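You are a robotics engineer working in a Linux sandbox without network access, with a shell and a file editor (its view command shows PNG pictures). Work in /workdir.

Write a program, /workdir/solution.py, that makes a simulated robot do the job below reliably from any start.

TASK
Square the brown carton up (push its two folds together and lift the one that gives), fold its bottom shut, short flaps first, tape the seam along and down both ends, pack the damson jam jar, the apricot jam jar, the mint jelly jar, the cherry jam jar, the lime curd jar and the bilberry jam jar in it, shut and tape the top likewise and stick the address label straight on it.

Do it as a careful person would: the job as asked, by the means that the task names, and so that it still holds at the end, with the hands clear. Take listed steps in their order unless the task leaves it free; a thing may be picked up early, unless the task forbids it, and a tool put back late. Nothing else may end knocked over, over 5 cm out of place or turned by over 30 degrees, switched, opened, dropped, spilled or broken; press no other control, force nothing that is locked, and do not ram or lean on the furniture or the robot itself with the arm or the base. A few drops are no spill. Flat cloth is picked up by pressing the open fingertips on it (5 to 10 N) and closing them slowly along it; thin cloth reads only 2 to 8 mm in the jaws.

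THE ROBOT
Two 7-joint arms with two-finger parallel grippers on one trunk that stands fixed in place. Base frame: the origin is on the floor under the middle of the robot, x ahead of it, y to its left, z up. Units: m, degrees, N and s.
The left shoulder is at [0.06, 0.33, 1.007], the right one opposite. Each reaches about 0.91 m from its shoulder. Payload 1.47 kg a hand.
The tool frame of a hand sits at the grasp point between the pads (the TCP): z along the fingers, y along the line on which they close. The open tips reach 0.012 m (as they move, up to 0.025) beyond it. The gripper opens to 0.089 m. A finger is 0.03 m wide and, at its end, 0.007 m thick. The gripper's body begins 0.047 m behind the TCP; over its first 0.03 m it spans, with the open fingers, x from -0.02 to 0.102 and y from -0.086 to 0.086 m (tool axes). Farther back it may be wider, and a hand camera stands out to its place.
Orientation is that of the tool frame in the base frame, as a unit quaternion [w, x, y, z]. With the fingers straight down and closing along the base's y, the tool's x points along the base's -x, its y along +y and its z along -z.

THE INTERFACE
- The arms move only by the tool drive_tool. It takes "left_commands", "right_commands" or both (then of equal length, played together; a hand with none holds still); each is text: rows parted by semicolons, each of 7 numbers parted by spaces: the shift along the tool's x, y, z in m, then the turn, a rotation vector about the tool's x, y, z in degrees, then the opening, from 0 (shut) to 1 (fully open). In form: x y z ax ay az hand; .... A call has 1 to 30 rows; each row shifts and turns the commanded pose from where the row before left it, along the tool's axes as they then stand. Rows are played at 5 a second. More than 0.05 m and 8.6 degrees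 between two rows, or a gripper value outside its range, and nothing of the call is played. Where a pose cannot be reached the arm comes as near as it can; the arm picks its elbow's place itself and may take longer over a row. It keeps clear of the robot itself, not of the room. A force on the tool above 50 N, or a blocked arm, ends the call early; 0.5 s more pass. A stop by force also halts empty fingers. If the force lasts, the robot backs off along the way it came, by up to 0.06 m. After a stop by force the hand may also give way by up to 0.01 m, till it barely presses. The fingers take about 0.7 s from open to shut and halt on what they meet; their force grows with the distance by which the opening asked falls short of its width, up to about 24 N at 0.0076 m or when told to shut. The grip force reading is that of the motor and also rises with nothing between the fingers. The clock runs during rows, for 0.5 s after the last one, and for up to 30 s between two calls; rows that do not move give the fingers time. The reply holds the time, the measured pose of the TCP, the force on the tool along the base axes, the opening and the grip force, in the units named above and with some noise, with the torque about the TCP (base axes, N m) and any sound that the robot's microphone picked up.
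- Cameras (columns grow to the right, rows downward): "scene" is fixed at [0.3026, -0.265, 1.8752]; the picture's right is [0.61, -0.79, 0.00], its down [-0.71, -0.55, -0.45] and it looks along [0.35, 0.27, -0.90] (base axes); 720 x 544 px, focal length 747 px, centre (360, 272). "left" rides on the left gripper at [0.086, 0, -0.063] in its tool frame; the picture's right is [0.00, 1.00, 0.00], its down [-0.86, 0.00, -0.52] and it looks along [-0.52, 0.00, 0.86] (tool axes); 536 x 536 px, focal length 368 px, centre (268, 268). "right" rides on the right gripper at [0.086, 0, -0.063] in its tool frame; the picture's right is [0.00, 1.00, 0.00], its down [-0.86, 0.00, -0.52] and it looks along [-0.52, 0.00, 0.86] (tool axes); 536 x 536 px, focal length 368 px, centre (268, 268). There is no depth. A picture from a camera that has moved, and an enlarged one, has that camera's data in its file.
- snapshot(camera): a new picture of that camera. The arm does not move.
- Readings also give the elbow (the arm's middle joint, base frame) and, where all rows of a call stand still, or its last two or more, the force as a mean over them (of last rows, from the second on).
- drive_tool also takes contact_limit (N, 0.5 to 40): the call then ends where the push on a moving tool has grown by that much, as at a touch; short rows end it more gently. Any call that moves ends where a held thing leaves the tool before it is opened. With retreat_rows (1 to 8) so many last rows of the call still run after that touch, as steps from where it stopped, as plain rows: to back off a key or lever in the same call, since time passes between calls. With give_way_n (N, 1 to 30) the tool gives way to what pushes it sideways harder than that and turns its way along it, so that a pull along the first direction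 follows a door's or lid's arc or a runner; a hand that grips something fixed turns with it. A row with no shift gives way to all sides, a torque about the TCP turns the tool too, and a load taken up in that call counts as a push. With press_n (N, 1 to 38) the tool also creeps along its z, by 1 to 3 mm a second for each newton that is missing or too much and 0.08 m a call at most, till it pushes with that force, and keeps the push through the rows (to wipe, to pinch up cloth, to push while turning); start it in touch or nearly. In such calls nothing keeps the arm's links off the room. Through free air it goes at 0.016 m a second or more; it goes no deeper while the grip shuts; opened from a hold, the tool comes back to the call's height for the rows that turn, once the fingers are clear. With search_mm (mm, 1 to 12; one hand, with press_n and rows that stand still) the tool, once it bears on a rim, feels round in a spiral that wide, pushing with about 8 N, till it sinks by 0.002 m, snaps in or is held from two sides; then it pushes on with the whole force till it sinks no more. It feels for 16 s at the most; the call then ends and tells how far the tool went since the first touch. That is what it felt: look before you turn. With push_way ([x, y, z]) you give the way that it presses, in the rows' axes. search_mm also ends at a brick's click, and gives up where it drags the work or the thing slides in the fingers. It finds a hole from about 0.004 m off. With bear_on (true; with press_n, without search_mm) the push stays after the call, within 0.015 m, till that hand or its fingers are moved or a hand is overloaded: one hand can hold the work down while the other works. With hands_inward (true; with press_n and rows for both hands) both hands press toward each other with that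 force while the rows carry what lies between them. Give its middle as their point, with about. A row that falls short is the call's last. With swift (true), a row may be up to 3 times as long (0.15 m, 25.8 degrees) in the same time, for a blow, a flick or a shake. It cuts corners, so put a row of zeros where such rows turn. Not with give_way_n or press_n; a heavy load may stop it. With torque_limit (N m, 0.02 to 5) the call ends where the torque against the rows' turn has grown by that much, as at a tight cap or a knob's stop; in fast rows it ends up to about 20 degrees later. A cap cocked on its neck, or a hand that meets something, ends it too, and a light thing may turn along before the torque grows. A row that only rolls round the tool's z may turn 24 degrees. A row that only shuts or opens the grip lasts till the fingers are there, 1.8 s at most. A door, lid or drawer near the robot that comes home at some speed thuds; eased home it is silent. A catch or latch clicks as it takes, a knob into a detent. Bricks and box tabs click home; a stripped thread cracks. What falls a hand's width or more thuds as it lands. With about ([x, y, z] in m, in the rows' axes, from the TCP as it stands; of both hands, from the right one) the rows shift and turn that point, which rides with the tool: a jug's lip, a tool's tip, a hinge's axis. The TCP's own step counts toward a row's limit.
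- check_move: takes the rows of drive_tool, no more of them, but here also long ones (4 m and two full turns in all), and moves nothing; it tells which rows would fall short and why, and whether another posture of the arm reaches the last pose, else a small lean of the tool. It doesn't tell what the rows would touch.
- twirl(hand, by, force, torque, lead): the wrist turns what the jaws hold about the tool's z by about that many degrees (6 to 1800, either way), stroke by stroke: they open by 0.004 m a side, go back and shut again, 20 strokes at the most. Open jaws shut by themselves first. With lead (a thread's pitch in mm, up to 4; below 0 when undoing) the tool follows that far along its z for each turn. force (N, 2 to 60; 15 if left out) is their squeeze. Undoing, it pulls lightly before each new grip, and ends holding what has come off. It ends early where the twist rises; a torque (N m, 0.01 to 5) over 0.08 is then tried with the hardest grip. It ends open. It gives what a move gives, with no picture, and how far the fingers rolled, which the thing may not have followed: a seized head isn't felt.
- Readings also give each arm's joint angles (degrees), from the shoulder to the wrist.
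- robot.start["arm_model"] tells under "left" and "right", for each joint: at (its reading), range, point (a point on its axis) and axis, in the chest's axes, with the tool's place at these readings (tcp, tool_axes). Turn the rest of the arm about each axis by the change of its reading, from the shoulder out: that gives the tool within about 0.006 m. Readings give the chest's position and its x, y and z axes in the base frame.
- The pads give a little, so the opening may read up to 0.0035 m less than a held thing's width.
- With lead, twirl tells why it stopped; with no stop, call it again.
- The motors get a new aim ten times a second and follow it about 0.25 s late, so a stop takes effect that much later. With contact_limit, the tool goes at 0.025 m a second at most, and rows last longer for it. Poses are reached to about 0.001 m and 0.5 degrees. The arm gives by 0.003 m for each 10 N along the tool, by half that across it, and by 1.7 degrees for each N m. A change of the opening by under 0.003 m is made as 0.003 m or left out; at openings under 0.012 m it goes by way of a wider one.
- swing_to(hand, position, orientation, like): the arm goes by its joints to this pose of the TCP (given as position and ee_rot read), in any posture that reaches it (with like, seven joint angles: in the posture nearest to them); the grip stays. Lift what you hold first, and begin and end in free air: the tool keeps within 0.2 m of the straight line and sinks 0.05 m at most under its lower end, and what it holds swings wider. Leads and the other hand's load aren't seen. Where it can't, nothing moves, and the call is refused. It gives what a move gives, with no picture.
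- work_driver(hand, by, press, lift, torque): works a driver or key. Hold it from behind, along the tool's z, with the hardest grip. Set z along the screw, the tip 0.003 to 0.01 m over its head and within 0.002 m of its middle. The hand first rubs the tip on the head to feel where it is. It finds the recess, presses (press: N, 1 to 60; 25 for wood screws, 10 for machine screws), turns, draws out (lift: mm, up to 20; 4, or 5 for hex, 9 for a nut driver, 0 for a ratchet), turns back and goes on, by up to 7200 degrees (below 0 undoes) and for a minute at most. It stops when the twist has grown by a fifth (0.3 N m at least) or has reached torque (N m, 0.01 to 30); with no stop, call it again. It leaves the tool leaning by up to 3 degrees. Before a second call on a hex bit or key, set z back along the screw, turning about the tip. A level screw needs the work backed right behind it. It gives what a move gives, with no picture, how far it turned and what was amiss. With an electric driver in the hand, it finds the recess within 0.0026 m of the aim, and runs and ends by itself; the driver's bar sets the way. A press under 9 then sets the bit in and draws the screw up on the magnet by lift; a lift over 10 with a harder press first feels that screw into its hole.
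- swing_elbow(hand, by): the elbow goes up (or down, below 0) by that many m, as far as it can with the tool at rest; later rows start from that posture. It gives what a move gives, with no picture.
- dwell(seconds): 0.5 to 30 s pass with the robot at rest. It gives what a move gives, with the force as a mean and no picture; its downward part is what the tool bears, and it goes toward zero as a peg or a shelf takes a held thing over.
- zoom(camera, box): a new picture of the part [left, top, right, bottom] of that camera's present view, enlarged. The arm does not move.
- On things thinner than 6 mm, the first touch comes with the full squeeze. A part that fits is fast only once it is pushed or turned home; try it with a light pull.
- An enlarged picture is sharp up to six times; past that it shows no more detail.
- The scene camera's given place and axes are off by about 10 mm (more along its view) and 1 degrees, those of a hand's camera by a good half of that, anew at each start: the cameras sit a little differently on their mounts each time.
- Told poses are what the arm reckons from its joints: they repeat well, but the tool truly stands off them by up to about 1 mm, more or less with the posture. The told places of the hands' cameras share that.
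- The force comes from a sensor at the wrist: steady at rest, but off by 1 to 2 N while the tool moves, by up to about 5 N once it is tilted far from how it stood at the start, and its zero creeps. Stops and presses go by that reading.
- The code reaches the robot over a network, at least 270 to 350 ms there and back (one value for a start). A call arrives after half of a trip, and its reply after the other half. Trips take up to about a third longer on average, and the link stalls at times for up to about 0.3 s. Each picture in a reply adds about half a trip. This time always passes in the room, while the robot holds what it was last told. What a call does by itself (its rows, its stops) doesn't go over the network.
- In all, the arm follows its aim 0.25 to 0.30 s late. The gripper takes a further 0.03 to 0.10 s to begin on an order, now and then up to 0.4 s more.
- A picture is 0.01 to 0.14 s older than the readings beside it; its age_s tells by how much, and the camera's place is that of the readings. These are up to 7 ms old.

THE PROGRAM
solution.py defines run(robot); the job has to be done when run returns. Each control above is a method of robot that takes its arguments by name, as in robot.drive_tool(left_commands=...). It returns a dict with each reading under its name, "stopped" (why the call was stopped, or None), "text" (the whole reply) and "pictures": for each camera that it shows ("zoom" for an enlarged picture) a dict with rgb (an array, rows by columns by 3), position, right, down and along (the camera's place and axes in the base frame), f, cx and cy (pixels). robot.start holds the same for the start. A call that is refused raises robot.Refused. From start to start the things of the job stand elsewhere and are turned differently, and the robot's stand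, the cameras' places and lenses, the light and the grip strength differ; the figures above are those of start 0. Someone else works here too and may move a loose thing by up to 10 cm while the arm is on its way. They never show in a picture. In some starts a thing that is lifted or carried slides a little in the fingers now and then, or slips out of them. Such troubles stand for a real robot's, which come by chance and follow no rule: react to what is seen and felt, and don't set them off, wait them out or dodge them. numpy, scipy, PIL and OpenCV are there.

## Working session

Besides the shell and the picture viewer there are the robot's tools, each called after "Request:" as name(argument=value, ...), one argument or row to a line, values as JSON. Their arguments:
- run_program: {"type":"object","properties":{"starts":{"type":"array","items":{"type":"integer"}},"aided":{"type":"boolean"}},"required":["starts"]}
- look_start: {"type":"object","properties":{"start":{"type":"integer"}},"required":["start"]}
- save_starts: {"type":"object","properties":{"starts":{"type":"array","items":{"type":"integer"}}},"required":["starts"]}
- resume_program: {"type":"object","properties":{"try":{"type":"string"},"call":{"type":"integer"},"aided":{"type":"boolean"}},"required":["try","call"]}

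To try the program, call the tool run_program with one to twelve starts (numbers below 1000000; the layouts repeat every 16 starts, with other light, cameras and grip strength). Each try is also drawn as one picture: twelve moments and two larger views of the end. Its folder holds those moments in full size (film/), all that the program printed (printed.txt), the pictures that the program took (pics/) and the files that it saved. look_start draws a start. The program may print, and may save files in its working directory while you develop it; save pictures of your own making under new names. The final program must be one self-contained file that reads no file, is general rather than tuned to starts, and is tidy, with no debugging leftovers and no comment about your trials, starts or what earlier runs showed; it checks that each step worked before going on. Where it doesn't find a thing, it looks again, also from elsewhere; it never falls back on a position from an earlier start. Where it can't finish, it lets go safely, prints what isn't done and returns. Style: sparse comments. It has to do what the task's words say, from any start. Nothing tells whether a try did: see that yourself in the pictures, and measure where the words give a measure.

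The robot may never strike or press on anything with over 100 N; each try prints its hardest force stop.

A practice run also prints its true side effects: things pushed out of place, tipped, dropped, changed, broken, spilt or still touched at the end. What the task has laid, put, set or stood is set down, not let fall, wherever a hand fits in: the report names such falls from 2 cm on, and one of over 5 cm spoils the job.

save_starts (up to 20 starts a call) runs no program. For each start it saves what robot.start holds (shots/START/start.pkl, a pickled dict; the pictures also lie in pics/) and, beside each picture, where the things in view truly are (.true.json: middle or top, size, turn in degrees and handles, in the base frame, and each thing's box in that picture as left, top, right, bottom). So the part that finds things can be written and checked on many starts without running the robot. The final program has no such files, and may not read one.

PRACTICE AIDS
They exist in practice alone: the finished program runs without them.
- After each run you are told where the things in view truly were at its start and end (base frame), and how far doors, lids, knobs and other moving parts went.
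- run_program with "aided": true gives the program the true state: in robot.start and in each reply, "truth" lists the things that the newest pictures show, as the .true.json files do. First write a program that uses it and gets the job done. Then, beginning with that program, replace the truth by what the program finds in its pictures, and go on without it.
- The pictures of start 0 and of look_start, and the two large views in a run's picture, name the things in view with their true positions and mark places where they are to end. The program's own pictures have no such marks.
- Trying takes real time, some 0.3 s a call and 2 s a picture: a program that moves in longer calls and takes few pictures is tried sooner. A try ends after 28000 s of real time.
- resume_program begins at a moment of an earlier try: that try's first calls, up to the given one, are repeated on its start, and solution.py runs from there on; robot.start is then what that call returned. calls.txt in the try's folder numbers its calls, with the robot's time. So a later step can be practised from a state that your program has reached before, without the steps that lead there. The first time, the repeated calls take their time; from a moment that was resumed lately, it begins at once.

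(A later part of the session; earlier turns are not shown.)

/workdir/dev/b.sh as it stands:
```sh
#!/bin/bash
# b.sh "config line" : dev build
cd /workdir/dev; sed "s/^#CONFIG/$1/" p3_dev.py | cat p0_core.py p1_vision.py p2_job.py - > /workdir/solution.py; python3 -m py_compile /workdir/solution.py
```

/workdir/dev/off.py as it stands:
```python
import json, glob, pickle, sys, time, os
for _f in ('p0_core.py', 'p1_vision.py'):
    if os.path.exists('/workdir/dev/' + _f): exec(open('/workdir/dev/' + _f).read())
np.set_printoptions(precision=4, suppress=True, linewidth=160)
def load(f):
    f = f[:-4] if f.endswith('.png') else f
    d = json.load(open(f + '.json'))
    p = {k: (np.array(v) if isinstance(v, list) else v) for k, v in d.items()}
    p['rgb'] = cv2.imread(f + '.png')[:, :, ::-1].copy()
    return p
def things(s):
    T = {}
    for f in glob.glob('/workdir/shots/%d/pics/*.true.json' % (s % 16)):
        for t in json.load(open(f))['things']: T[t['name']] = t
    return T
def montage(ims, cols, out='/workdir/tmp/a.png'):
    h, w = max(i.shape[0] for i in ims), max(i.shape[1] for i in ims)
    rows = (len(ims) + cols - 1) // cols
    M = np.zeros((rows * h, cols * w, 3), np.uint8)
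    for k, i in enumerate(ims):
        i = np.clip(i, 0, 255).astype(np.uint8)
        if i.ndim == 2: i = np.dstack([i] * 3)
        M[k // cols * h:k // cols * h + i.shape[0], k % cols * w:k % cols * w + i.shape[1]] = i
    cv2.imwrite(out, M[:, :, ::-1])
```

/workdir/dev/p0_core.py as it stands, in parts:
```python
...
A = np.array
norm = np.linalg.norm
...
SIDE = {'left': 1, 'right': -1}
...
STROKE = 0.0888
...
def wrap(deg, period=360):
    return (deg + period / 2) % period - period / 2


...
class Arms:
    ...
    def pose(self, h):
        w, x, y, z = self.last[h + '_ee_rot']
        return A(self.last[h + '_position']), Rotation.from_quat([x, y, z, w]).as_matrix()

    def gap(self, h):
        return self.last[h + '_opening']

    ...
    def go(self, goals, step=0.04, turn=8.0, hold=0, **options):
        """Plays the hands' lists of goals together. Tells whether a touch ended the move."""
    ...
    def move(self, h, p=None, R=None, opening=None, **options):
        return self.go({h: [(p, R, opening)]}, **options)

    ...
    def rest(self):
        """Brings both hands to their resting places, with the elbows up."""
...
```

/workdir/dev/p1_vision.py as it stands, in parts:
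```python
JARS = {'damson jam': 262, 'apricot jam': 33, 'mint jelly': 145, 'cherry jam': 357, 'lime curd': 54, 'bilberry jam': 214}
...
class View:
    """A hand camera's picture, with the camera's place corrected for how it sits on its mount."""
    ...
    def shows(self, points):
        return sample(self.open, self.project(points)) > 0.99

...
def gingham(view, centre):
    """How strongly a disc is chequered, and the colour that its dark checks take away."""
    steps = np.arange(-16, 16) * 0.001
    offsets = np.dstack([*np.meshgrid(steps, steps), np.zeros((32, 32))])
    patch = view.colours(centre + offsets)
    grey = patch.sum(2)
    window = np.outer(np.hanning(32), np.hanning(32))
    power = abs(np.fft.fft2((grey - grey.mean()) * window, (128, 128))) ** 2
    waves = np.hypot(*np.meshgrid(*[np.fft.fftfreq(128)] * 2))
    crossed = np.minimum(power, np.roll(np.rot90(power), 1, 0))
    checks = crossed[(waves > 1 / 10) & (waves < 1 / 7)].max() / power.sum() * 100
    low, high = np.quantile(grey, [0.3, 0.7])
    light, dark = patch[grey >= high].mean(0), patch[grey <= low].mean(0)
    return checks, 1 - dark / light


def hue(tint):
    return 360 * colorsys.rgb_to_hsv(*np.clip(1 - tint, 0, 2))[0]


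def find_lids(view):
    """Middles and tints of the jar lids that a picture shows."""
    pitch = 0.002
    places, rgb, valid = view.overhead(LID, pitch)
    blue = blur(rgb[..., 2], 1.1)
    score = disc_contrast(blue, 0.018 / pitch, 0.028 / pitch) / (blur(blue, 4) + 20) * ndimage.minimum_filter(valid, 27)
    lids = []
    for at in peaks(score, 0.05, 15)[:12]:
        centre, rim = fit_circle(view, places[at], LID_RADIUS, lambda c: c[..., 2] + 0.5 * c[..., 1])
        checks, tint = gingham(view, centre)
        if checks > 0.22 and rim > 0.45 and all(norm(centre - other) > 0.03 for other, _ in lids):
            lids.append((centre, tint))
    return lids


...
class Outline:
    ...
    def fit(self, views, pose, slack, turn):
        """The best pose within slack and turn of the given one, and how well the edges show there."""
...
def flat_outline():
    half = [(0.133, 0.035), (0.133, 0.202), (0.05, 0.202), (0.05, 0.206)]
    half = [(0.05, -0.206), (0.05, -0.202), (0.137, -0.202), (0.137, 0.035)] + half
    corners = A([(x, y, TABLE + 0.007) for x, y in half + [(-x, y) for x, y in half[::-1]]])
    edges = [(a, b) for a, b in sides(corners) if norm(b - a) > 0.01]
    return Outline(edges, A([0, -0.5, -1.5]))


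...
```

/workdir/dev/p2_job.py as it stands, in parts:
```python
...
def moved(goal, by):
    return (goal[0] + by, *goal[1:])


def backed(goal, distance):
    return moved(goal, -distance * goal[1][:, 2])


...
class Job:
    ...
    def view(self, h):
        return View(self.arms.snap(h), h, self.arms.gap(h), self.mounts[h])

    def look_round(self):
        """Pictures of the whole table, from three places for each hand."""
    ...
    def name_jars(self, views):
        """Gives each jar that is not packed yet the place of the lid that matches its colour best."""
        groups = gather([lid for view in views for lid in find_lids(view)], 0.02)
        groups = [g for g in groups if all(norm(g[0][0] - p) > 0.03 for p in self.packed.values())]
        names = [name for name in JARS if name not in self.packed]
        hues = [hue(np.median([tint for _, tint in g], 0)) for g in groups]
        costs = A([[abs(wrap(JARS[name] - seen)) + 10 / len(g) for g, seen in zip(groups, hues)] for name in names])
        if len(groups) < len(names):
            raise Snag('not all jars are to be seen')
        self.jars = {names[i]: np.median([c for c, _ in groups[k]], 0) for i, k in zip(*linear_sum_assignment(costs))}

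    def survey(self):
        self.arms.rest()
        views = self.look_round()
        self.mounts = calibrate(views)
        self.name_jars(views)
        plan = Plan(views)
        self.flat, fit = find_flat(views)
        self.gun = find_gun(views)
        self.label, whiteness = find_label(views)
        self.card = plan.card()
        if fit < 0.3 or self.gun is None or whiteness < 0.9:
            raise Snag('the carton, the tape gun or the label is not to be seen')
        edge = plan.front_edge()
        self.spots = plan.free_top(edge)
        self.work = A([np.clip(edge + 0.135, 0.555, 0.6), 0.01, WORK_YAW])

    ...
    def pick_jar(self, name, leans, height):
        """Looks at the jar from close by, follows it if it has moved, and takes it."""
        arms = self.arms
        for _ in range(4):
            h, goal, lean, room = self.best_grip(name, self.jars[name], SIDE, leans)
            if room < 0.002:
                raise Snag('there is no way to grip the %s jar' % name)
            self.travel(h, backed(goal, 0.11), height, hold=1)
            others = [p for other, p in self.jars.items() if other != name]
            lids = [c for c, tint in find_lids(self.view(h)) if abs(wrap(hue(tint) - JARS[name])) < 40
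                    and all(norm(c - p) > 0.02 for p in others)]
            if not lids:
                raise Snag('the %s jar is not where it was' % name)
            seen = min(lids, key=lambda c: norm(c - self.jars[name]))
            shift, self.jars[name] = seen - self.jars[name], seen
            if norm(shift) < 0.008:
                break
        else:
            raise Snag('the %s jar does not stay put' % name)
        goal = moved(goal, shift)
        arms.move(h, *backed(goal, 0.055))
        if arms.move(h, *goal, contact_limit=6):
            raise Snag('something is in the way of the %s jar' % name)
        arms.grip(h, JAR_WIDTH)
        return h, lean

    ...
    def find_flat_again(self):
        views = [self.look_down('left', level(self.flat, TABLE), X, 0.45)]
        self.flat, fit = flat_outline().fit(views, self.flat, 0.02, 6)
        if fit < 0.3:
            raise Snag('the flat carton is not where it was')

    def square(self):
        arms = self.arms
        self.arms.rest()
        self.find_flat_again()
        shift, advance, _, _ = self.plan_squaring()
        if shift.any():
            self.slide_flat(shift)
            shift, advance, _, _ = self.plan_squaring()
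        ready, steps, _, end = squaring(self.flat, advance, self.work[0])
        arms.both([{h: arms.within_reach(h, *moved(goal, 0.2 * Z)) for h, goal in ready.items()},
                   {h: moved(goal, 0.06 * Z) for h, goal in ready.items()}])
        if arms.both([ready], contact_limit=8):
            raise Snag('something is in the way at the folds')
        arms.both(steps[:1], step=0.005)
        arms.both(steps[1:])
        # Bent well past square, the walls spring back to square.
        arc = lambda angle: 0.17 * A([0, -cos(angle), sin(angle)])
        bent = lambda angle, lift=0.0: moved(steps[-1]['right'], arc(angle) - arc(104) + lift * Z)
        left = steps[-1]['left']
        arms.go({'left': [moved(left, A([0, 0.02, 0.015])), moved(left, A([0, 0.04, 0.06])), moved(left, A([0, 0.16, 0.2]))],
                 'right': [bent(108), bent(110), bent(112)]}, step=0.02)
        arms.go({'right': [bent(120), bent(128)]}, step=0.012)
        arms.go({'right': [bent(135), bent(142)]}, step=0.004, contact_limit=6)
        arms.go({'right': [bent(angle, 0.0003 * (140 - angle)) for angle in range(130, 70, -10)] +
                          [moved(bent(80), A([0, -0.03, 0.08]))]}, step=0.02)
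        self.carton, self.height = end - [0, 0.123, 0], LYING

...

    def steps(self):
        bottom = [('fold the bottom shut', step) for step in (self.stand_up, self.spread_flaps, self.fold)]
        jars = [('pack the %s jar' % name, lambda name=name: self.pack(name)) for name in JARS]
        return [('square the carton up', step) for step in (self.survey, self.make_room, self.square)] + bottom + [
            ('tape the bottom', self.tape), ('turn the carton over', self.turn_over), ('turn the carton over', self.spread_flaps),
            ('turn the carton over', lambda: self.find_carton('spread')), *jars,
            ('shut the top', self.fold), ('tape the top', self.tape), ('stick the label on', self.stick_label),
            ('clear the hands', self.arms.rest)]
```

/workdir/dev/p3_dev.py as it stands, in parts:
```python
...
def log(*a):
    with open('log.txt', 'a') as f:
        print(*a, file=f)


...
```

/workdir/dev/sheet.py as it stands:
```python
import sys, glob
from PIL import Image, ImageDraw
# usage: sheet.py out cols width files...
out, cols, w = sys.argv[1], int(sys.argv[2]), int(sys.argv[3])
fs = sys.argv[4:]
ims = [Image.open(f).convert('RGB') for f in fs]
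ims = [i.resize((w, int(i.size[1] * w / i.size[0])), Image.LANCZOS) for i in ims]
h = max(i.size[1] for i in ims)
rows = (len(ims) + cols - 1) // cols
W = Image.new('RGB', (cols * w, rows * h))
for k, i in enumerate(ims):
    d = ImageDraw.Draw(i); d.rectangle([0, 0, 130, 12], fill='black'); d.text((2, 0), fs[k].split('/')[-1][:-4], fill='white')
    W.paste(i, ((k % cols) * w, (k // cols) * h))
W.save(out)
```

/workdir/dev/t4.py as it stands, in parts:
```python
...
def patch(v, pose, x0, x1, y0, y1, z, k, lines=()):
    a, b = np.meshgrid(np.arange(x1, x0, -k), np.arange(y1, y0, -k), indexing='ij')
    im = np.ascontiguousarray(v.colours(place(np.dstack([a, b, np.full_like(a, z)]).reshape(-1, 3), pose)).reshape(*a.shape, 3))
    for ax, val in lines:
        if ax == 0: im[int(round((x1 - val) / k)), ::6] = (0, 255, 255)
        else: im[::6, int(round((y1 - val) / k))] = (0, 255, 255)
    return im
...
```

View /workdir/tmp/a.png

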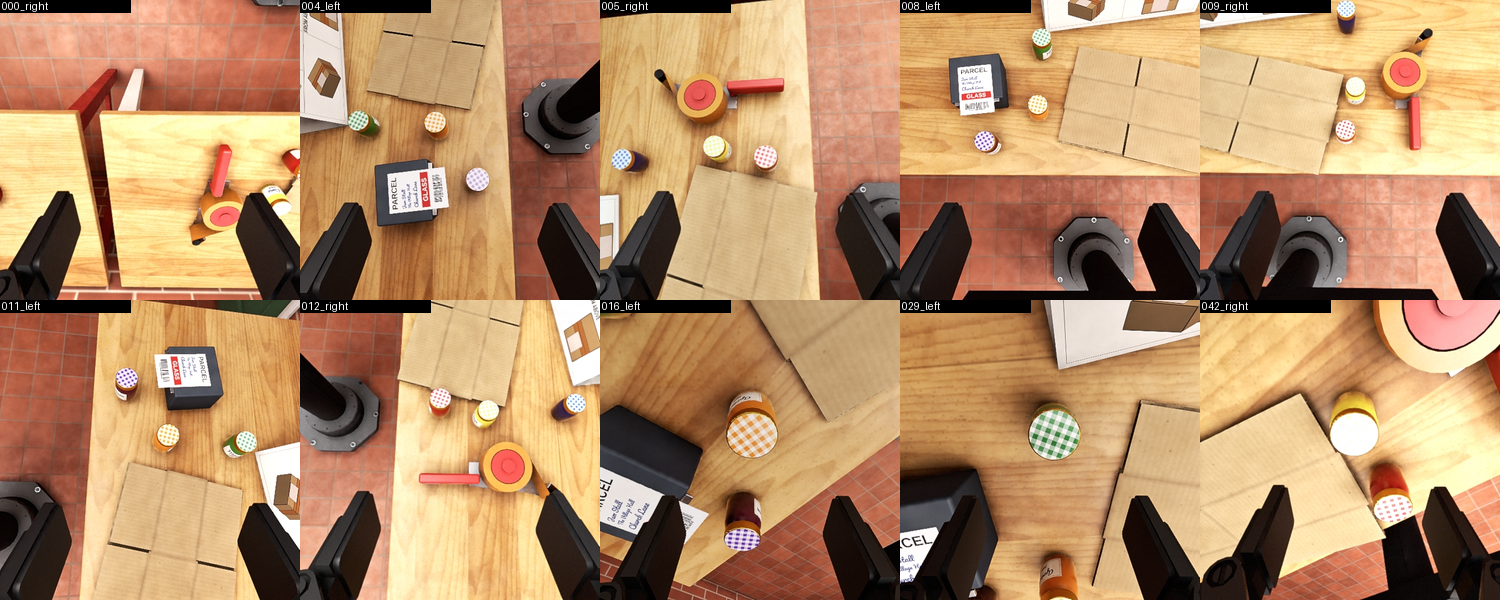

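```bash
cd /workdir/dev; python3 - <<'E'
s=open('p1_vision.py').read()
s=s.replace('''    return checks, 1 - dark / light
''','''    return checks, 1 - dark / light, np.median(patch.min(2))
''')
s=s.replace('''    """How strongly a disc is chequered, and the colour that its dark checks take away."""''','''    """How strongly a disc is chequered, the colour that its dark checks take away, and how white it is."""''')
s=s.replace('''    """Middles and tints of the jar lids that a picture shows."""''','''    """Middles and hues of the jar lids that a picture shows. A lid in glare has no hue."""''')
s=s.replace('''        checks, tint = gingham(view, centre)
        if checks > 0.22 and rim > 0.45 and all(norm(centre - other) > 0.03 for other, _ in lids):
            lids.append((centre, tint))''','''        checks, tint, white = gingham(view, centre)
        chequered = checks > 0.22 and tint.max() > 0.04
        if (chequered and rim > 0.45 or white > 235 and rim > 0.7) and all(norm(centre - other) > 0.03 for other, _ in lids):
            lids.append((centre, 360 * colorsys.rgb_to_hsv(*1 - tint)[0] if chequered else None))''')
s=s.replace('''def hue(tint):
    return 360 * colorsys.rgb_to_hsv(*np.clip(1 - tint, 0, 2))[0]
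''','''def mismatch(name, hues):
    """How far the hues seen on a lid lie from that of the named jar."""
    return np.median([abs(wrap(hue - JARS[name])) for hue in hues if hue is not None] or [25])
''')
open('p1_vision.py','w').write(s)
s=open('p2_job.py').read()
s=s.replace('''        hues = [hue(np.median([tint for _, tint in g], 0)) for g in groups]
        costs = A([[abs(wrap(JARS[name] - seen)) + 10 / len(g) for g, seen in zip(groups, hues)] for name in names])
''','''        costs = [[mismatch(name, [hue for _, hue in g]) + 10 / len(g) for g in groups] for name in names]
''')
s=s.replace("for c, tint in find_lids(self.view(h)) if abs(wrap(hue(tint) - JARS[name])) < 40","for c, hue in find_lids(self.view(h)) if mismatch(name, [hue]) < 40")
s=s.replace('''        arms = self.arms
        leans = (0, 15, 30, 45)
''','''        arms = self.arms
        arms.rest()
        leans = (0, 15, 30, 45)
''')
open('p2_job.py','w').write(s)
E
python3 - <<'E'
import os; os.chdir('/workdir/dev')
exec(open('off.py').read())
v=View(load('/workdir/runs/035_start0/pics/042_right.png'),'right',.076,np.zeros(6)); print(find_lids(v))
E
./b.sh "LAST=5"
```

```text
[(array([ 0.6718, -0.2595,  0.805 ]), None)]
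```

Request:
run_program(
  starts=[0,7,6],
  aided=true,
)

```text
start 0: the program ran to its end; ended at 104 s after 49 calls; force stops 0; side effects: none; picture: runs/036_start0/film.png
truly, at the start (base frame, m): damson jam jar middle [0.541, 0.4, 0.772], turned -57.0 degrees; brown carton inside top [0.614, 0.098, 0.828], turned -103.0 degrees; apricot jam jar middle [0.628, 0.28, 0.772], turned 77.0 degrees; mint jelly jar middle [0.796, 0.273, 0.772], turned -26.0 degrees; cherry jam jar middle [0.567, -0.23, 0.772], turned -108.0 degrees; lime curd jar middle [0.673, -0.253, 0.772], turned -77.0 degrees; bilberry jam jar middle [0.878, -0.228, 0.772], turned 134.0 degrees; address label middle [0.658, 0.421, 0.816], turned -83.0 degrees; brown carton left bottom flap middle [0.578, 0.142, 0.749], turned to 0.0 degrees (shut 90.0, open 0.0); brown carton front bottom flap middle [0.566, 0.108, 0.742], turned to 0.0 degrees (shut 90.0, open 0.0); brown carton left wall middle [0.666, 0.122, 0.749], turned to 2.0 degrees (shut 90.0, open 0.0)
truly, at the end (base frame, m): brown carton middle [0.658, 0.088, 0.742], turned -103.0 degrees; damson jam jar middle [0.541, 0.4, 0.772], turned -57.0 degrees; brown carton inside top [0.614, 0.098, 0.828], turned -103.0 degrees; apricot jam jar middle [0.588, 0.274, 0.772], turned 121.0 degrees; mint jelly jar middle [0.718, 0.297, 0.772], turned 12.0 degrees; cherry jam jar middle [0.62, -0.303, 0.772], turned -108.0 degrees; lime curd jar middle [0.505, -0.309, 0.772], turned -37.0 degrees; bilberry jam jar middle [0.878, -0.228, 0.772], turned 134.0 degrees; address label middle [0.658, 0.421, 0.816], turned -83.0 degrees; brown carton right bottom flap middle [0.525, -0.092, 0.745], turned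 to -0.0 degrees (shut 90.0, open 0.0); brown carton back wall middle [0.621, -0.078, 0.752], turned to 178.0 degrees (shut 90.0, open 0.0); brown carton right top flap middle [0.701, -0.132, 0.745], turned to -0.0 degrees (shut 90.0, open 0.0); label feeder middle [0.684, 0.424, 0.777], turned -83.0 degrees; brown carton back bottom flap middle [0.529, -0.057, 0.752], turned to 0.0 degrees (shut 90.0, open 0.0); brown carton back top flap middle [0.712, -0.099, 0.752], turned to 0.0 degrees (shut 90.0, open 0.0); red tape gun middle [0.678, -0.385, 0.769], turned 0.0 degrees
truly, parts that move: brown carton left bottom flap turns from 90 (shut) to 0 (open) degrees: 0 at the start, 0 to 0 on the way, 0 at the end; brown carton front bottom flap turns from 90 (shut) to 0 (open) degrees: 0 at the start, 0 to 0 on the way, 0 at the end; brown carton left wall turns from 90 (shut) to 0 (open) degrees: 2 at the start, 2 to 2 on the way, 2 at the end; brown carton back bottom flap turns from 90 (shut) to 0 (open) degrees: 0 at the start, 0 to 0 on the way, 0 at the end; brown carton right bottom flap turns from 90 (shut) to 0 (open) degrees: -0 at the start, -0 to -0 on the way, -0 at the end; brown carton back wall turns from 90 (shut) to 0 (open) degrees: 178 at the start, 178 to 178 on the way, 178 at the end; brown carton right top flap turns from 90 (shut) to 0 (open) degrees: -0 at the start, -0 to -0 on the way, -0 at the end; brown carton back top flap turns from 90 (shut) to 0 (open) degrees: 0 at the start, 0 to 0 on the way, 0 at the end
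FAILED step 1 square the carton up Snag('the right hand missed its grip') call 48

start 7: the program ran to its end; ended at 243 s after 98 calls; force stops 0; side effects: none; picture: runs/036_start7/film.png
truly, at the start (base frame, m): damson jam jar middle [0.458, 0.333, 0.772], turned 129.0 degrees; brown carton inside top [0.56, 0.085, 0.828], turned -90.0 degrees; apricot jam jar middle [0.779, 0.159, 0.772], turned -10.0 degrees; mint jelly jar middle [0.763, 0.256, 0.772], turned -133.0 degrees; cherry jam jar middle [0.784, -0.215, 0.772], turned -85.0 degrees; lime curd jar middle [0.489, -0.253, 0.772], turned 7.0 degrees; bilberry jam jar middle [0.695, -0.262, 0.772], turned -99.0 degrees; address label middle [0.63, 0.385, 0.816], turned -90.0 degrees; brown carton left bottom flap middle [0.515, 0.12, 0.749], turned to 0.0 degrees (shut 90.0, open 0.0); brown carton back bottom flap middle [0.511, -0.085, 0.752], turned to 0.0 degrees (shut 90.0, open 0.0); brown carton front bottom flap middle [0.511, 0.085, 0.742], turned to 0.0 degrees (shut 90.0, open 0.0); brown carton left wall middle [0.605, 0.12, 0.749], turned to 2.0 degrees (shut 90.0, open 0.0); brown carton back wall middle [0.605, -0.085, 0.752], turned to 178.0 degrees (shut 90.0, open 0.0); label feeder middle [0.656, 0.385, 0.777], turned -90.0 degrees; brown carton left top flap middle [0.695, 0.12, 0.749], turned to 0.0 degrees (shut 90.0, open 0.0)
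truly, at the end (base frame, m): brown carton middle [0.545, -0.068, 0.876], turned -7.0 degrees; damson jam jar middle [0.458, 0.333, 0.772], turned 129.0 degrees; brown carton inside top [0.556, 0.018, 0.921], turned -7.0 degrees; apricot jam jar middle [0.695, 0.518, 0.772], turned 60.0 degrees; mint jelly jar middle [0.718, 0.243, 0.772], turned -155.0 degrees; cherry jam jar middle [0.588, -0.522, 0.772], turned -114.0 degrees; lime curd jar middle [0.489, -0.253, 0.772], turned 7.0 degrees; bilberry jam jar middle [0.695, -0.523, 0.772], turned 178.0 degrees; address label middle [0.63, 0.385, 0.816], turned -90.0 degrees; brown carton back bottom flap middle [0.558, 0.075, 0.958], turned to 45.3 degrees (shut 90.0, open 0.0); brown carton front bottom flap middle [0.549, -0.034, 0.954], turned to 51.4 degrees (shut 90.0, open 0.0); brown carton back wall middle [0.562, 0.105, 0.876], turned to 88.3 degrees (shut 90.0, open 0.0); brown carton left bottom flap middle [0.476, 0.03, 0.924], turned to 88.6 degrees (shut 90.0, open 0.0); brown carton right bottom flap middle [0.631, 0.007, 0.924], turned to 88.8 degrees (shut 90.0, open 0.0); brown carton left wall middle [0.433, 0.034, 0.876], turned to 91.7 degrees (shut 90.0, open 0.0); brown carton right wall middle [0.674, 0.004, 0.876], turned to 91.7 degrees (shut 90.0, open 0.0)
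truly, parts that move: brown carton left bottom flap turns from 90 (shut) to 0 (open) degrees: 0 at the start, 0 to 95.6 on the way, 88.6 at the end; brown carton back bottom flap turns from 90 (shut) to 0 (open) degrees: 0 at the start, -32.8 to 90 on the way, 45.3 at the end; brown carton front bottom flap turns from 90 (shut) to 0 (open) degrees: 0 at the start, -33.5 to 90 on the way, 51.4 at the end; brown carton left wall turns from 90 (shut) to 0 (open) degrees: 2 at the start, 2 to 134.4 on the way, 91.7 at the end; brown carton back wall turns from 90 (shut) to 0 (open) degrees: 178 at the start, 45.6 to 178 on the way, 88.3 at the end; brown carton left top flap turns from 90 (shut) to 0 (open) degrees: 0 at the start, -0.1 to 0 on the way, -0.1 at the end; brown carton back top flap turns from 90 (shut) to 0 (open) degrees: 0 at the start, 0 to 0.5 on the way, 0.5 at the end; brown carton front top flap turns from 90 (shut) to 0 (open) degrees: 0 at the start, 0 to 0.7 on the way, 0.7 at the end
done 242.5

start 6: the program ran to its end; ended at 121 s after 58 calls; force stops 0; side effects: none; picture: runs/036_start6/film.png
truly, at the start (base frame, m): brown carton middle [0.581, 0.021, 0.742], turned -62.0 degrees; damson jam jar middle [0.511, 0.301, 0.772], turned -16.0 degrees; brown carton inside top [0.541, 0.0, 0.828], turned -62.0 degrees; apricot jam jar middle [0.502, 0.209, 0.772], turned -145.0 degrees; mint jelly jar middle [0.692, 0.221, 0.772], turned 93.0 degrees; cherry jam jar middle [0.497, -0.3, 0.772], turned -4.0 degrees; lime curd jar middle [0.66, -0.29, 0.772], turned 46.0 degrees; bilberry jam jar middle [0.76, -0.3, 0.772], turned 103.0 degrees; address label middle [0.65, 0.34, 0.816], turned -78.0 degrees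; label feeder middle [0.675, 0.346, 0.777], turned -78.0 degrees; brown carton left top flap middle [0.644, 0.094, 0.749], turned to 0.0 degrees (shut 90.0, open 0.0); brown carton left wall middle [0.564, 0.052, 0.749], turned to 2.0 degrees (shut 90.0, open 0.0); brown carton front top flap middle [0.664, 0.065, 0.742], turned to 0.0 degrees (shut 90.0, open 0.0); brown carton left bottom flap middle [0.485, 0.01, 0.749], turned to 0.0 degrees (shut 90.0, open 0.0); brown carton front bottom flap middle [0.498, -0.023, 0.742], turned to 0.0 degrees (shut 90.0, open 0.0); brown carton back bottom flap middle [0.577, -0.173, 0.752], turned to 0.0 degrees (shut 90.0, open 0.0)
truly, at the end (base frame, m): brown carton middle [0.581, 0.024, 0.742], turned -63.0 degrees; damson jam jar middle [0.511, 0.301, 0.772], turned -16.0 degrees; brown carton inside top [0.541, 0.003, 0.828], turned -63.0 degrees; apricot jam jar middle [0.467, 0.395, 0.772], turned -91.0 degrees; mint jelly jar middle [0.692, 0.221, 0.772], turned 93.0 degrees; cherry jam jar middle [0.489, -0.312, 0.772], turned -6.0 degrees; lime curd jar middle [0.526, -0.539, 0.772], turned 18.0 degrees; bilberry jam jar middle [0.669, -0.573, 0.772], turned 109.0 degrees; address label middle [0.65, 0.34, 0.816], turned -78.0 degrees; brown carton back wall middle [0.658, -0.128, 0.752], turned to 178.0 degrees (shut 90.0, open 0.0); brown carton back bottom flap middle [0.574, -0.17, 0.752], turned to 0.0 degrees (shut 90.0, open 0.0); brown carton left wall middle [0.565, 0.055, 0.749], turned to 2.0 degrees (shut 90.0, open 0.0); brown carton front bottom flap middle [0.497, -0.019, 0.742], turned to 0.0 degrees (shut 90.0, open 0.0); brown carton left bottom flap middle [0.485, 0.014, 0.749], turned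 to 0.0 degrees (shut 90.0, open 0.0); brown carton back top flap middle [0.742, -0.085, 0.752], turned to 0.0 degrees (shut 90.0, open 0.0); brown carton front top flap middle [0.664, 0.066, 0.742], turned to 0.0 degrees (shut 90.0, open 0.0)
truly, parts that move: brown carton left top flap turns from 90 (shut) to 0 (open) degrees: 0 at the start, 0 to 0 on the way, 0 at the end; brown carton left wall turns from 90 (shut) to 0 (open) degrees: 2 at the start, 2 to 2 on the way, 2 at the end; brown carton front top flap turns from 90 (shut) to 0 (open) degrees: 0 at the start, 0 to 0 on the way, 0 at the end; brown carton left bottom flap turns from 90 (shut) to 0 (open) degrees: 0 at the start, 0 to 0 on the way, 0 at the end; brown carton front bottom flap turns from 90 (shut) to 0 (open) degrees: 0 at the start, 0 to 0 on the way, 0 at the end; brown carton back bottom flap turns from 90 (shut) to 0 (open) degrees: 0 at the start, 0 to 0 on the way, 0 at the end; brown carton back wall turns from 90 (shut) to 0 (open) degrees: 178 at the start, 178 to 178 on the way, 178 at the end; brown carton back top flap turns from 90 (shut) to 0 (open) degrees: 0 at the start, 0 to 0 on the way, 0 at the end
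FAILED step 2 square the carton up Snag('the flat carton is not where it was') call 57
```

```bash
cd /workdir; cat > dev/lg.sh <<'E'
#!/bin/bash
# lg.sh run start from to : compact log
awk -v a=$3 -v b=$4 '/^\[/{n=substr($1,2)+0} n>=a && n<=b' /workdir/runs/$(printf %03d $1)_start$2/log.txt | grep -v '^  ' | sed -E 's/<<module>:[0-9]+//; s/ drive / /; s/; the commanded pose.*//' | { if [ -z "$5" ]; then sed -E 's/ J\([^)]*\)//g'; else cat; fi; } | cut -c1-260
E
chmod +x dev/lg.sh; dev/lg.sh 36 0 44 50; dev/lg.sh 36 6 40 58 | grep -v set_down; dev/lg.sh 36 7 60 99
```

```text
[44 t=96] travel:867<pick_jar:876 | R 0.567 -0.231 0.909 F(-0.9 -0.3 -0.2) o=75.2 
[45 t=96] snaps pick_jar:878<make_room:931 right Bb=0 Bw=178 Lb=0 Lt=0 Lw=2 in [0.614, 0.098, 0.828] yaw -103.0 tilt 0
[46 t=98] pick_jar:889<make_room:931 | R 0.567 -0.231 0.855 F(-0.6 0.2 0.2) o=75.2 
[47 t=101] pick_jar:890<make_room:931 | R 0.568 -0.230 0.800 F(-0.8 0.0 -0.2) o=75.2 
[48 t=103] grip:237<pick_jar:892 | R 0.568 -0.230 0.800 F(-0.8 -0.2 -0.1) o=34.0 
Traceback (most recent call last):
<run_path>.Snag: the right hand missed its grip

[49 t=103] snaps <module>:74<_run_code:88 scene Bb=0 Bt=0 Bw=178 Lb=0 Lw=2 in [0.614, 0.098, 0.828] yaw -103.0 tilt 0
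[40 t=85] travel:867<make_room:933 | R 0.526 -0.539 0.889 F(0.0 0.1 -1.6) o=49.5 
[43 t=91] release:244<make_room:935 | R 0.526 -0.539 0.800 F(0.3 0.1 0.5) o=70.0 
[44 t=92] make_room:937 | R 0.526 -0.537 0.890 F(0.1 0.1 -0.1) o=70.0 
[45 t=95] travel:867<pick_jar:876 | L 0.500 0.208 0.910 F(0.2 0.3 0.0) o=76.0 
[46 t=95] snaps pick_jar:878<make_room:931 left Fb=0 Ft=0 Lb=0 Lt=0 Lw=2 in [0.541, 0.003, 0.828] yaw -63.0 tilt 0
[47 t=97] pick_jar:889<make_room:931 | L 0.502 0.208 0.855 F(0.0 0.1 0.2) o=76.0 
[48 t=100] pick_jar:890<make_room:931 | L 0.502 0.208 0.800 F(0.0 0.2 0.4) o=76.0 
[49 t=102] grip:237<pick_jar:892 | L 0.502 0.208 0.800 F(-0.8 -0.2 0.4) o=49.5 
[50 t=106] travel:867<make_room:933 | L 0.467 0.394 0.890 F(-0.1 0.0 -1.8) o=49.5 
[53 t=111] release:244<make_room:935 | L 0.467 0.395 0.800 F(0.1 0.4 0.1) o=70.0 
[54 t=113] make_room:937 | L 0.467 0.395 0.890 F(-0.2 -0.1 0.5) o=70.0 
=== STEP 2 square the carton up square after call 54
[55 t=116] rest:249<square:969 | L 0.420 0.329 1.120 F(-0.1 -0.1 -0.3) o=88.5 | R 0.420 -0.330 1.119 F(0.0 0.1 0.3) o=88.7 
[56 t=119] look_down:769<find_flat_again:962 | L 0.579 -0.055 1.091 F(0.3 0.3 -0.1) o=88.5 
[57 t=119] snaps look_down:770<find_flat_again:962 left Bb=0 Bw=178 Fb=0 Lb=0 Lw=2 Rb=-0 Rw=2 in [0.541, 0.003, 0.828] yaw -63.0 tilt 0
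Traceback (most recent call last):
<run_path>.Snag: the flat carton is not where it was

[58 t=119] snaps <module>:74<_run_code:88 scene Bb=0 Bw=178 Fb=0 Lb=0 Lw=2 Rb=-0 Rw=2 in [0.541, 0.003, 0.828] yaw -63.0 tilt 0
[60 t=135] square:980 | L 0.607 0.219 0.767 F(-1.6 15.9 2.3) o=43.9 | R 0.607 -0.220 0.766 F(-1.0 -16.1 2.8) o=44.4 
[61 t=142] square:981 | L 0.579 0.143 0.770 F(0.4 10.2 -0.4) o=43.9 | R 0.578 -0.180 0.926 F(-0.4 -6.2 10.9) o=44.9 
[62 t=144] square:981 | L 0.559 0.093 0.769 F(1.2 7.1 -0.1) o=43.9 | R 0.556 -0.152 0.927 F(-0.8 -1.9 7.8) o=45.1 
[63 t=148] square:986 | L 0.555 0.247 0.970 F(-0.7 -0.8 0.7) o=43.9 | R 0.555 -0.127 0.915 F(-0.3 1.6 0.2) o=43.9 
[64 t=150] square:988 | R 0.554 -0.086 0.890 F(-0.6 1.4 -0.7) o=43.9 
[65 t=153] square:989 | R 0.555 -0.065 0.872 F(-0.3 1.8 -0.3) o=43.9 
[66 t=157] square:990 | R 0.555 -0.252 1.003 F(0.1 1.7 -1.1) o=43.9 
=== STEP 3 fold the bottom shut stand_up after call 66
[67 t=163] look_at_carton:775<find_carton:1296 | L 0.450 0.141 1.027 F(-1.2 -0.6 1.3) o=87.1 | R 0.450 -0.278 1.026 F(0.4 -2.2 -1.6) o=86.4 
[68 t=163] snaps look_at_carton:777<find_carton:1296 left Bb=0 Bt=0 Bw=102 Lb=-0 Lt=-0 Lw=78 Rt=-0 in [0.515, -0.041, 0.828] yaw -90.0 tilt 0
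[69 t=163] snaps look_at_carton:777<find_carton:1296 right Bb=0 Bw=102 Lb=-0 Lt=-0 Lw=78 Rb=-0 Rw=78 in [0.515, -0.041, 0.828] yaw -90.0 tilt 0
CARTON tube 69 2 height 0.828 expected 0.555 -0.068 0.000 true 0.560 -0.041 0.000
[70 t=167] stand_up:1011 | L 0.560 0.128 0.837 F(-0.7 -0.6 0.9) o=48.4 | R 0.560 -0.209 0.835 F(0.5 -2.6 -0.8) o=48.4 
[71 t=169] stand_up:1012 | L 0.562 0.109 0.838 F(-1.6 9.4 2.0) o=49.2 | R 0.562 -0.192 0.836 F(0.5 -13.0 -1.8) o=49.2 
[72 t=171] stand_up:1013 | L 0.562 0.108 0.952 F(-1.7 8.8 0.4) o=49.2 | R 0.563 -0.190 0.951 F(0.8 -12.2 -2.2) o=49.2 
[73 t=175] stand_up:1014 | L 0.532 0.176 0.946 F(-2.0 9.0 0.1) o=49.2 | R 0.532 -0.116 0.945 F(0.6 -12.9 -2.6) o=49.2 
[74 t=176] stand_up:1016 | L 0.532 0.177 0.886 F(-2.2 9.7 0.4) o=49.2 | R 0.532 -0.116 0.885 F(0.8 -12.6 -2.8) o=49.2 
[75 t=178] stand_up:1017 | L 0.532 0.177 0.877 F(-2.0 10.5 4.3) o=49.6 | R 0.532 -0.115 0.876 F(0.8 -13.1 1.9) o=49.6 
[76 t=179] stand_up:1018 | L 0.530 0.195 0.876 F(-2.0 -0.5 1.2) o=48.4 | R 0.530 -0.136 0.875 F(0.4 -3.3 -1.9) o=48.4 
[77 t=182] stand_up:1019 | L 0.529 0.235 1.076 F(-2.0 -0.3 1.2) o=48.4 | R 0.530 -0.176 1.074 F(0.5 -3.4 -2.0) o=48.4 
=== STEP 4 fold the bottom shut spread_flaps after call 77
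[78 t=185] look_at_carton:775<find_carton:1296 | L 0.425 0.239 1.075 F(-1.4 -0.7 1.3) o=88.8 | R 0.426 -0.180 1.073 F(0.5 -2.2 -1.7) o=88.3 
[79 t=185] snaps look_at_carton:777<find_carton:1296 left Bb=0 Fb=1 Lb=-0 Lw=89 Rb=-0 Rt=-0 Rw=89 in [0.532, 0.031, 0.921] yaw -89.0 tilt 90
[80 t=185] snaps look_at_carton:777<find_carton:1296 right Bb=0 Fb=1 Lb=-0 Lw=89 Rb=-0 Rt=-0 Rw=89 in [0.532, 0.031, 0.921] yaw -89.0 tilt 90
CARTON open 80 2 height 0.876 expected 0.530 0.030 -90.000 true 0.532 0.031 -89.000
[81 t=192] spread_flaps:1032 | L 0.619 0.032 1.072 F(-0.2 -0.6 0.4) o=54.8 | R 0.445 0.028 1.071 F(-0.2 -0.2 -0.4) o=54.8 
[82 t=194] spread_flaps:1033 | L 0.619 0.033 1.012 F(-0.3 -0.8 0.5) o=54.8 | R 0.445 0.029 1.012 F(-0.1 -0.2 0.2) o=54.8 
[83 t=197] spread_flaps:1035 | L 0.619 0.033 1.012 F(-1.1 -1.1 0.7) o=3.6 | R 0.445 0.028 1.012 F(0.7 0.1 -0.1) o=3.6 
[84 t=201] spread_flaps:1036 | L 0.573 0.095 1.025 F(-1.0 -1.4 0.6) o=3.6 | R 0.537 -0.076 1.024 F(0.2 1.5 -0.5) o=3.6 
[85 t=202] spread_flaps:1038 | L 0.573 0.095 1.013 F(-0.9 -2.4 1.4) o=3.6 | R 0.537 -0.076 1.012 F(0.3 1.7 0.0) o=3.6 
[86 t=208] spread_flaps:1039 | L 0.583 0.143 0.997 F(-0.5 -0.6 0.8) o=12.7 | R 0.527 -0.124 0.996 F(0.3 -1.8 0.0) o=12.7 
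[87 t=210] spread_flaps:1040 | L 0.590 0.177 1.046 F(-0.4 -0.7 0.9) o=44.9 | R 0.519 -0.159 1.046 F(0.4 -1.9 -0.4) o=44.9 
=== STEP 5 fold the bottom shut fold after call 87
[88 t=214] look_at_carton:775<find_carton:1296 | L 0.450 0.218 1.075 F(-1.2 -0.5 1.5) o=88.8 | R 0.452 -0.200 1.074 F(0.8 -2.6 -1.7) o=88.8 
[89 t=214] snaps look_at_carton:777<find_carton:1296 left Bb=-33 Bw=92 Fb=-34 Ft=1 Lb=-0 Lw=88 Rb=-0 in [0.551, 0.011, 0.921] yaw -11.0 tilt 90
[90 t=214] snaps look_at_carton:777<find_carton:1296 right Bb=-33 Bw=92 Fb=-34 Ft=1 Lb=-0 Lw=88 Rb=-0 in [0.551, 0.011, 0.921] yaw -11.0 tilt 90
CARTON spread 90 2 height 0.876 expected 0.555 0.010 -12.000 true 0.551 0.011 -11.000
[91 t=219] fold:1050 | L 0.659 0.015 1.004 F(0.1 -0.2 0.2) o=88.8 | R 0.385 0.053 0.990 F(0.2 0.2 -1.7) o=0.0 
[92 t=223] fold:1052 | L 0.557 0.036 0.933 F(0.6 -0.1 3.2) o=89.2 | R 0.473 0.036 0.946 F(-1.1 -0.2 1.3) o=0.0 
[93 t=230] fold:1056 | R 0.524 -0.024 0.967 F(-1.4 -6.2 3.2) o=0.0 
[94 t=231] fold:1056 | R 0.524 -0.022 0.961 F(-0.8 -5.3 3.7) o=0.0 
[95 t=236] fold:1058 | L 0.564 0.181 0.975 F(-0.7 -0.4 0.8) o=0.0 | R 0.525 -0.017 0.949 F(-0.3 -3.4 6.5) o=0.0 
[96 t=240] fold:1060 | L 0.539 0.049 0.949 F(-0.6 2.1 7.5) o=0.0 | R 0.525 -0.020 0.949 F(-1.6 -5.7 7.3) o=0.0 
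[97 t=242] fold:1061 | L 0.560 0.165 1.081 F(-1.0 -1.0 0.5) o=0.0 | R 0.502 -0.138 1.080 F(0.6 -2.2 -0.8) o=0.0 
[98 t=242] snaps <module>:74<_run_code:88 scene Bb=45 Bt=0 Bw=88 Fb=51 Lb=89 Lw=92 Rb=89 Rw=92 in [0.556, 0.018, 0.921] yaw -7.0 tilt 90
```

```bash
cd /workdir; dev/lg.sh 36 6 12 43 | cut -c1-200; python3 dev/sheet.py tmp/a.png 4 400 $(ls runs/036_start6/pics/*.png | tail -5) runs/036_start7/pics/*.png 2>/dev/null; python3 dev/sheet.py tmp/a.png 4 400 $(ls runs/036_start6/pics/*.png | tail -5) $(ls runs/036_start7/pics/*.png | tail -7)
```

```text
[12 t=28] rest:249<make_room:916 | L 0.419 0.331 1.120 F(0.3 0.1 0.0) o=88.7 | R 0.419 -0.330 1.119 F(0.3 0.1 0.0) o=88.7 
[13 t=29] swing rest:254<make_room:916 | L 0.420 0.330 1.120 F(0.1 0.0 0.4) o=88.7 
[14 t=31] swing rest:254<make_room:916 | R 0.420 -0.331 1.120 F(0.0 -0.1 0.2) o=88.7 
[15 t=34] travel:867<pick_jar:876 | R 0.497 -0.300 0.911 F(0.2 0.4 0.0) o=76.0 
[16 t=34] snaps pick_jar:878<make_room:931 right Bb=0 Bt=0 Bw=178 Fb=0 Lb=0 Lw=2 in [0.541, 0.0, 0.828] yaw -62.0 tilt 0
[17 t=36] pick_jar:889<make_room:931 | R 0.500 -0.299 0.856 F(0.6 0.5 0.2) o=76.0 
[18 t=39] pick_jar:890<make_room:931 | R 0.500 -0.299 0.800 F(0.3 0.1 0.3) o=76.0 
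[19 t=42] grip:237<pick_jar:892 | R 0.500 -0.299 0.800 F(-0.2 -0.8 0.8) o=49.3 
[20 t=43] travel:867<make_room:933 | R 0.491 -0.312 0.890 F(0.5 0.5 -1.7) o=49.3 
[21 t=45] set_down:897<make_room:934 | R 0.492 -0.312 0.826 F(0.2 0.7 -1.8) o=49.3 
[22 t=47] set_down:898<make_room:934 | R 0.492 -0.312 0.801 F(-0.1 0.5 -1.7) o=49.3 
[23 t=49] release:244<make_room:935 | R 0.492 -0.312 0.801 F(0.0 0.6 0.0) o=70.0 
[24 t=50] make_room:937 | R 0.490 -0.311 0.889 F(-0.4 0.3 -0.7) o=70.0 
[25 t=54] travel:867<pick_jar:876 | R 0.735 -0.285 0.903 F(0.0 0.6 0.6) o=76.0 
[26 t=54] snaps pick_jar:878<make_room:931 right Bb=0 Bt=0 Bw=178 Rb=-0 Rt=-0 Rw=2 in [0.541, 0.0, 0.828] yaw -62.0 tilt 0
[27 t=56] pick_jar:889<make_room:931 | R 0.749 -0.293 0.850 F(-0.2 1.0 0.2) o=76.0 
[28 t=59] pick_jar:890<make_room:931 | R 0.762 -0.299 0.796 F(0.0 0.6 0.6) o=76.0 
[29 t=61] grip:237<pick_jar:892 | R 0.762 -0.299 0.797 F(-0.2 -0.1 0.9) o=49.5 
[30 t=64] travel:867<make_room:933 | R 0.669 -0.574 0.886 F(0.1 0.5 -1.5) o=49.5 
[31 t=66] set_down:897<make_room:934 | R 0.670 -0.573 0.821 F(0.3 1.0 -0.6) o=49.5 
[32 t=68] set_down:898<make_room:934 | R 0.669 -0.574 0.797 F(-0.1 0.7 -1.0) o=49.5 
[33 t=70] release:244<make_room:935 | R 0.670 -0.574 0.797 F(0.2 0.3 0.3) o=70.0 
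[34 t=72] make_room:937 | R 0.647 -0.566 0.884 F(0.0 0.7 0.5) o=70.5 
[35 t=75] travel:867<pick_jar:876 | R 0.659 -0.290 0.910 F(0.4 -0.1 0.3) o=75.2 
[36 t=75] snaps pick_jar:878<make_room:931 right Bb=0 Bt=0 Bw=178 Fb=0 Rb=-0 Rw=2 in [0.541, 0.0, 0.828] yaw -62.0 tilt 0
[37 t=76] pick_jar:889<make_room:931 | R 0.661 -0.288 0.855 F(0.3 0.0 0.7) o=75.2 
[38 t=80] pick_jar:890<make_room:931 | R 0.661 -0.288 0.800 F(0.5 0.2 0.6) o=75.2 
[39 t=82] grip:237<pick_jar:892 | R 0.661 -0.288 0.800 F(0.5 -1.1 1.5) o=49.5 
[40 t=85] travel:867<make_room:933 | R 0.526 -0.539 0.889 F(0.0 0.1 -1.6) o=49.5 
[41 t=87] set_down:897<make_room:934 | R 0.527 -0.539 0.824 F(0.3 0.1 -1.3) o=49.5 
[42 t=89] set_down:898<make_room:934 | R 0.527 -0.539 0.800 F(0.7 -0.3 -0.7) o=49.5 
[43 t=91] release:244<make_room:935 | R 0.526 -0.539 0.800 F(0.3 0.1 0.5) o=70.0 
```

View /workdir/tmp/a.png

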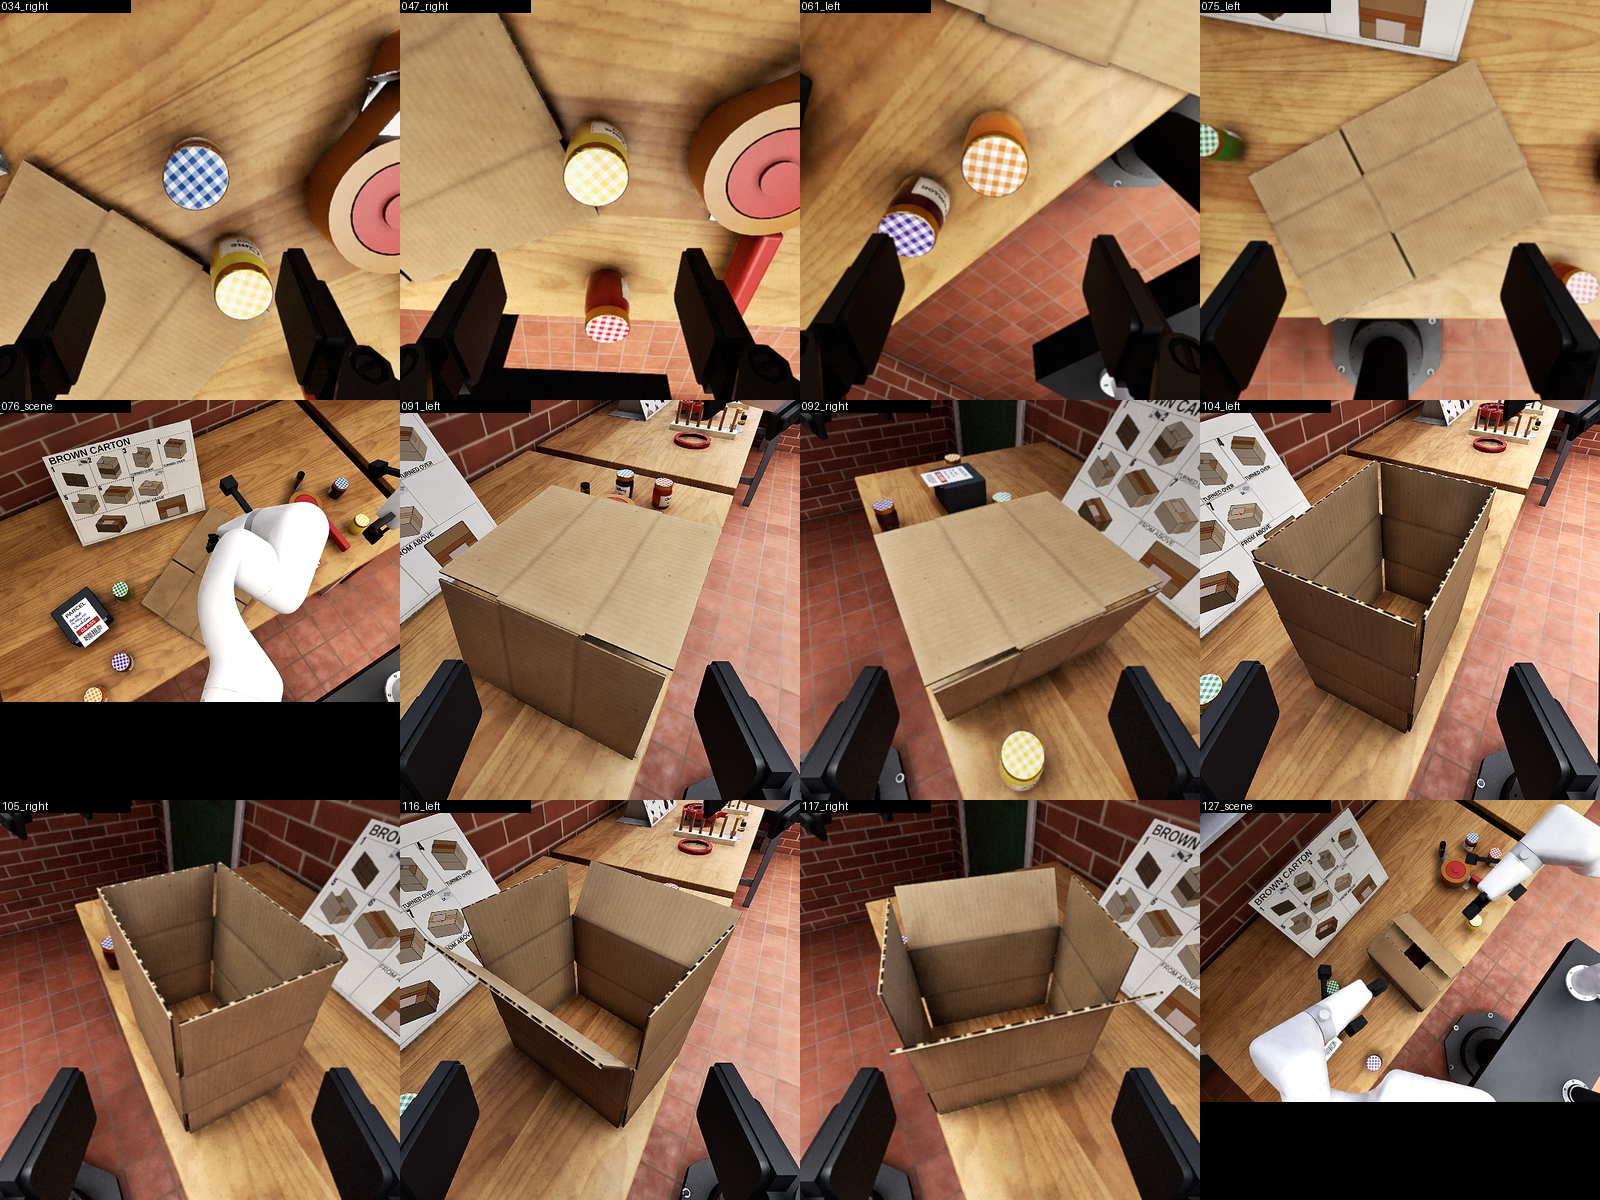

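```bash
cd /workdir/dev; python3 - <<'E'
import os; os.chdir('/workdir/dev')
exec(open('off.py').read())
import pickle
for s,f in ((6,'075_left'),(7,None)):
    d=pickle.load(open('/workdir/runs/036_start%d/state_02.pkl'%s,'rb'))['job']
    if f is None: f=sorted(glob.glob('/workdir/runs/036_start7/pics/*left.png'))[-4]
    else: f='/workdir/runs/036_start6/pics/'+f
    v=View(load(f),'left',.0888,d['mounts']['left']); print(f,d['flat'],flat_outline().fit([v],d['flat'],.02,6), flat_outline().fit([v],d['flat']+[.07,.05,0],.02,6), d['work'], d['card'].ravel())
E
python3 - <<'E'
s=open('/workdir/dev/p2_job.py').read()
s=s.replace("arms.go({'right': [bent(135), bent(142)]}, step=0.004, contact_limit=6)","arms.go({'right': [bent(135), bent(142), bent(150)]}, step=0.004, contact_limit=10)")
s=s.replace('''[moved(bent(80), A([0, -0.03, 0.08]))]}, step=0.02)''','''[moved(bent(80), A([0, -0.03, 0.08]))]}, step=0.012)''')
s=s.replace("if fit < 0.3:","if fit < 0.18:").replace("if fit < 0.3 or","if fit < 0.18 or")
s=s.replace('''    def steps(self):''','''    def let_go(self):
        arms = self.arms
        for h in SIDE:
            if h not in arms.holding:
                arms.move(h, opening=min(1, arms.gap(h) / STROKE + 0.3))
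        arms.go({h: [backed(arms.aim[h], 0.03), moved(backed(arms.aim[h], 0.03), 0.08 * Z)] for h in SIDE})
        arms.rest()

    def attempt(self, step):
        for left in (2, 1, 0):
            try:
                return step()
            except Snag as snag:
                log('SNAG', traceback.format_exc())
                print('snag:', snag, self.arms.n)
                if not left or self.arms.holding or 'jar' not in str(snag) and 'grip' not in str(snag):
                    raise
                self.let_go()
                self.name_jars(self.look_round())
                self.arms.rest()

    def steps(self):''')
open('/workdir/dev/p2_job.py','w').write(s)
E
./b.sh "LAST=99"
```

```text
/workdir/runs/036_start6/pics/075_left [ 0.6212 -0.0535 27.8899] (array([ 0.6246, -0.0547, 26.8715]), np.float64(0.2646042120622618)) (array([ 0.6884, -0.0185, 26.4068]), np.float64(0.14304989095462173)) [  0.555   0.01  -12.   ] [ 0.839  -0.14    0.74    0.9142  0.268   0.74  ]
/workdir/runs/036_start7/pics/076_left.png [0.605  0.0004 0.289 ] (array([ 0.6055, -0.0004, -0.0076]), np.float64(0.44665804209279925)) (array([0.6852, 0.036 , 4.3725]), np.float64(0.0915337913426573)) [  0.555   0.01  -12.   ] [ 0.8601 -0.208   0.74    0.8601  0.204   0.74  ]
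```

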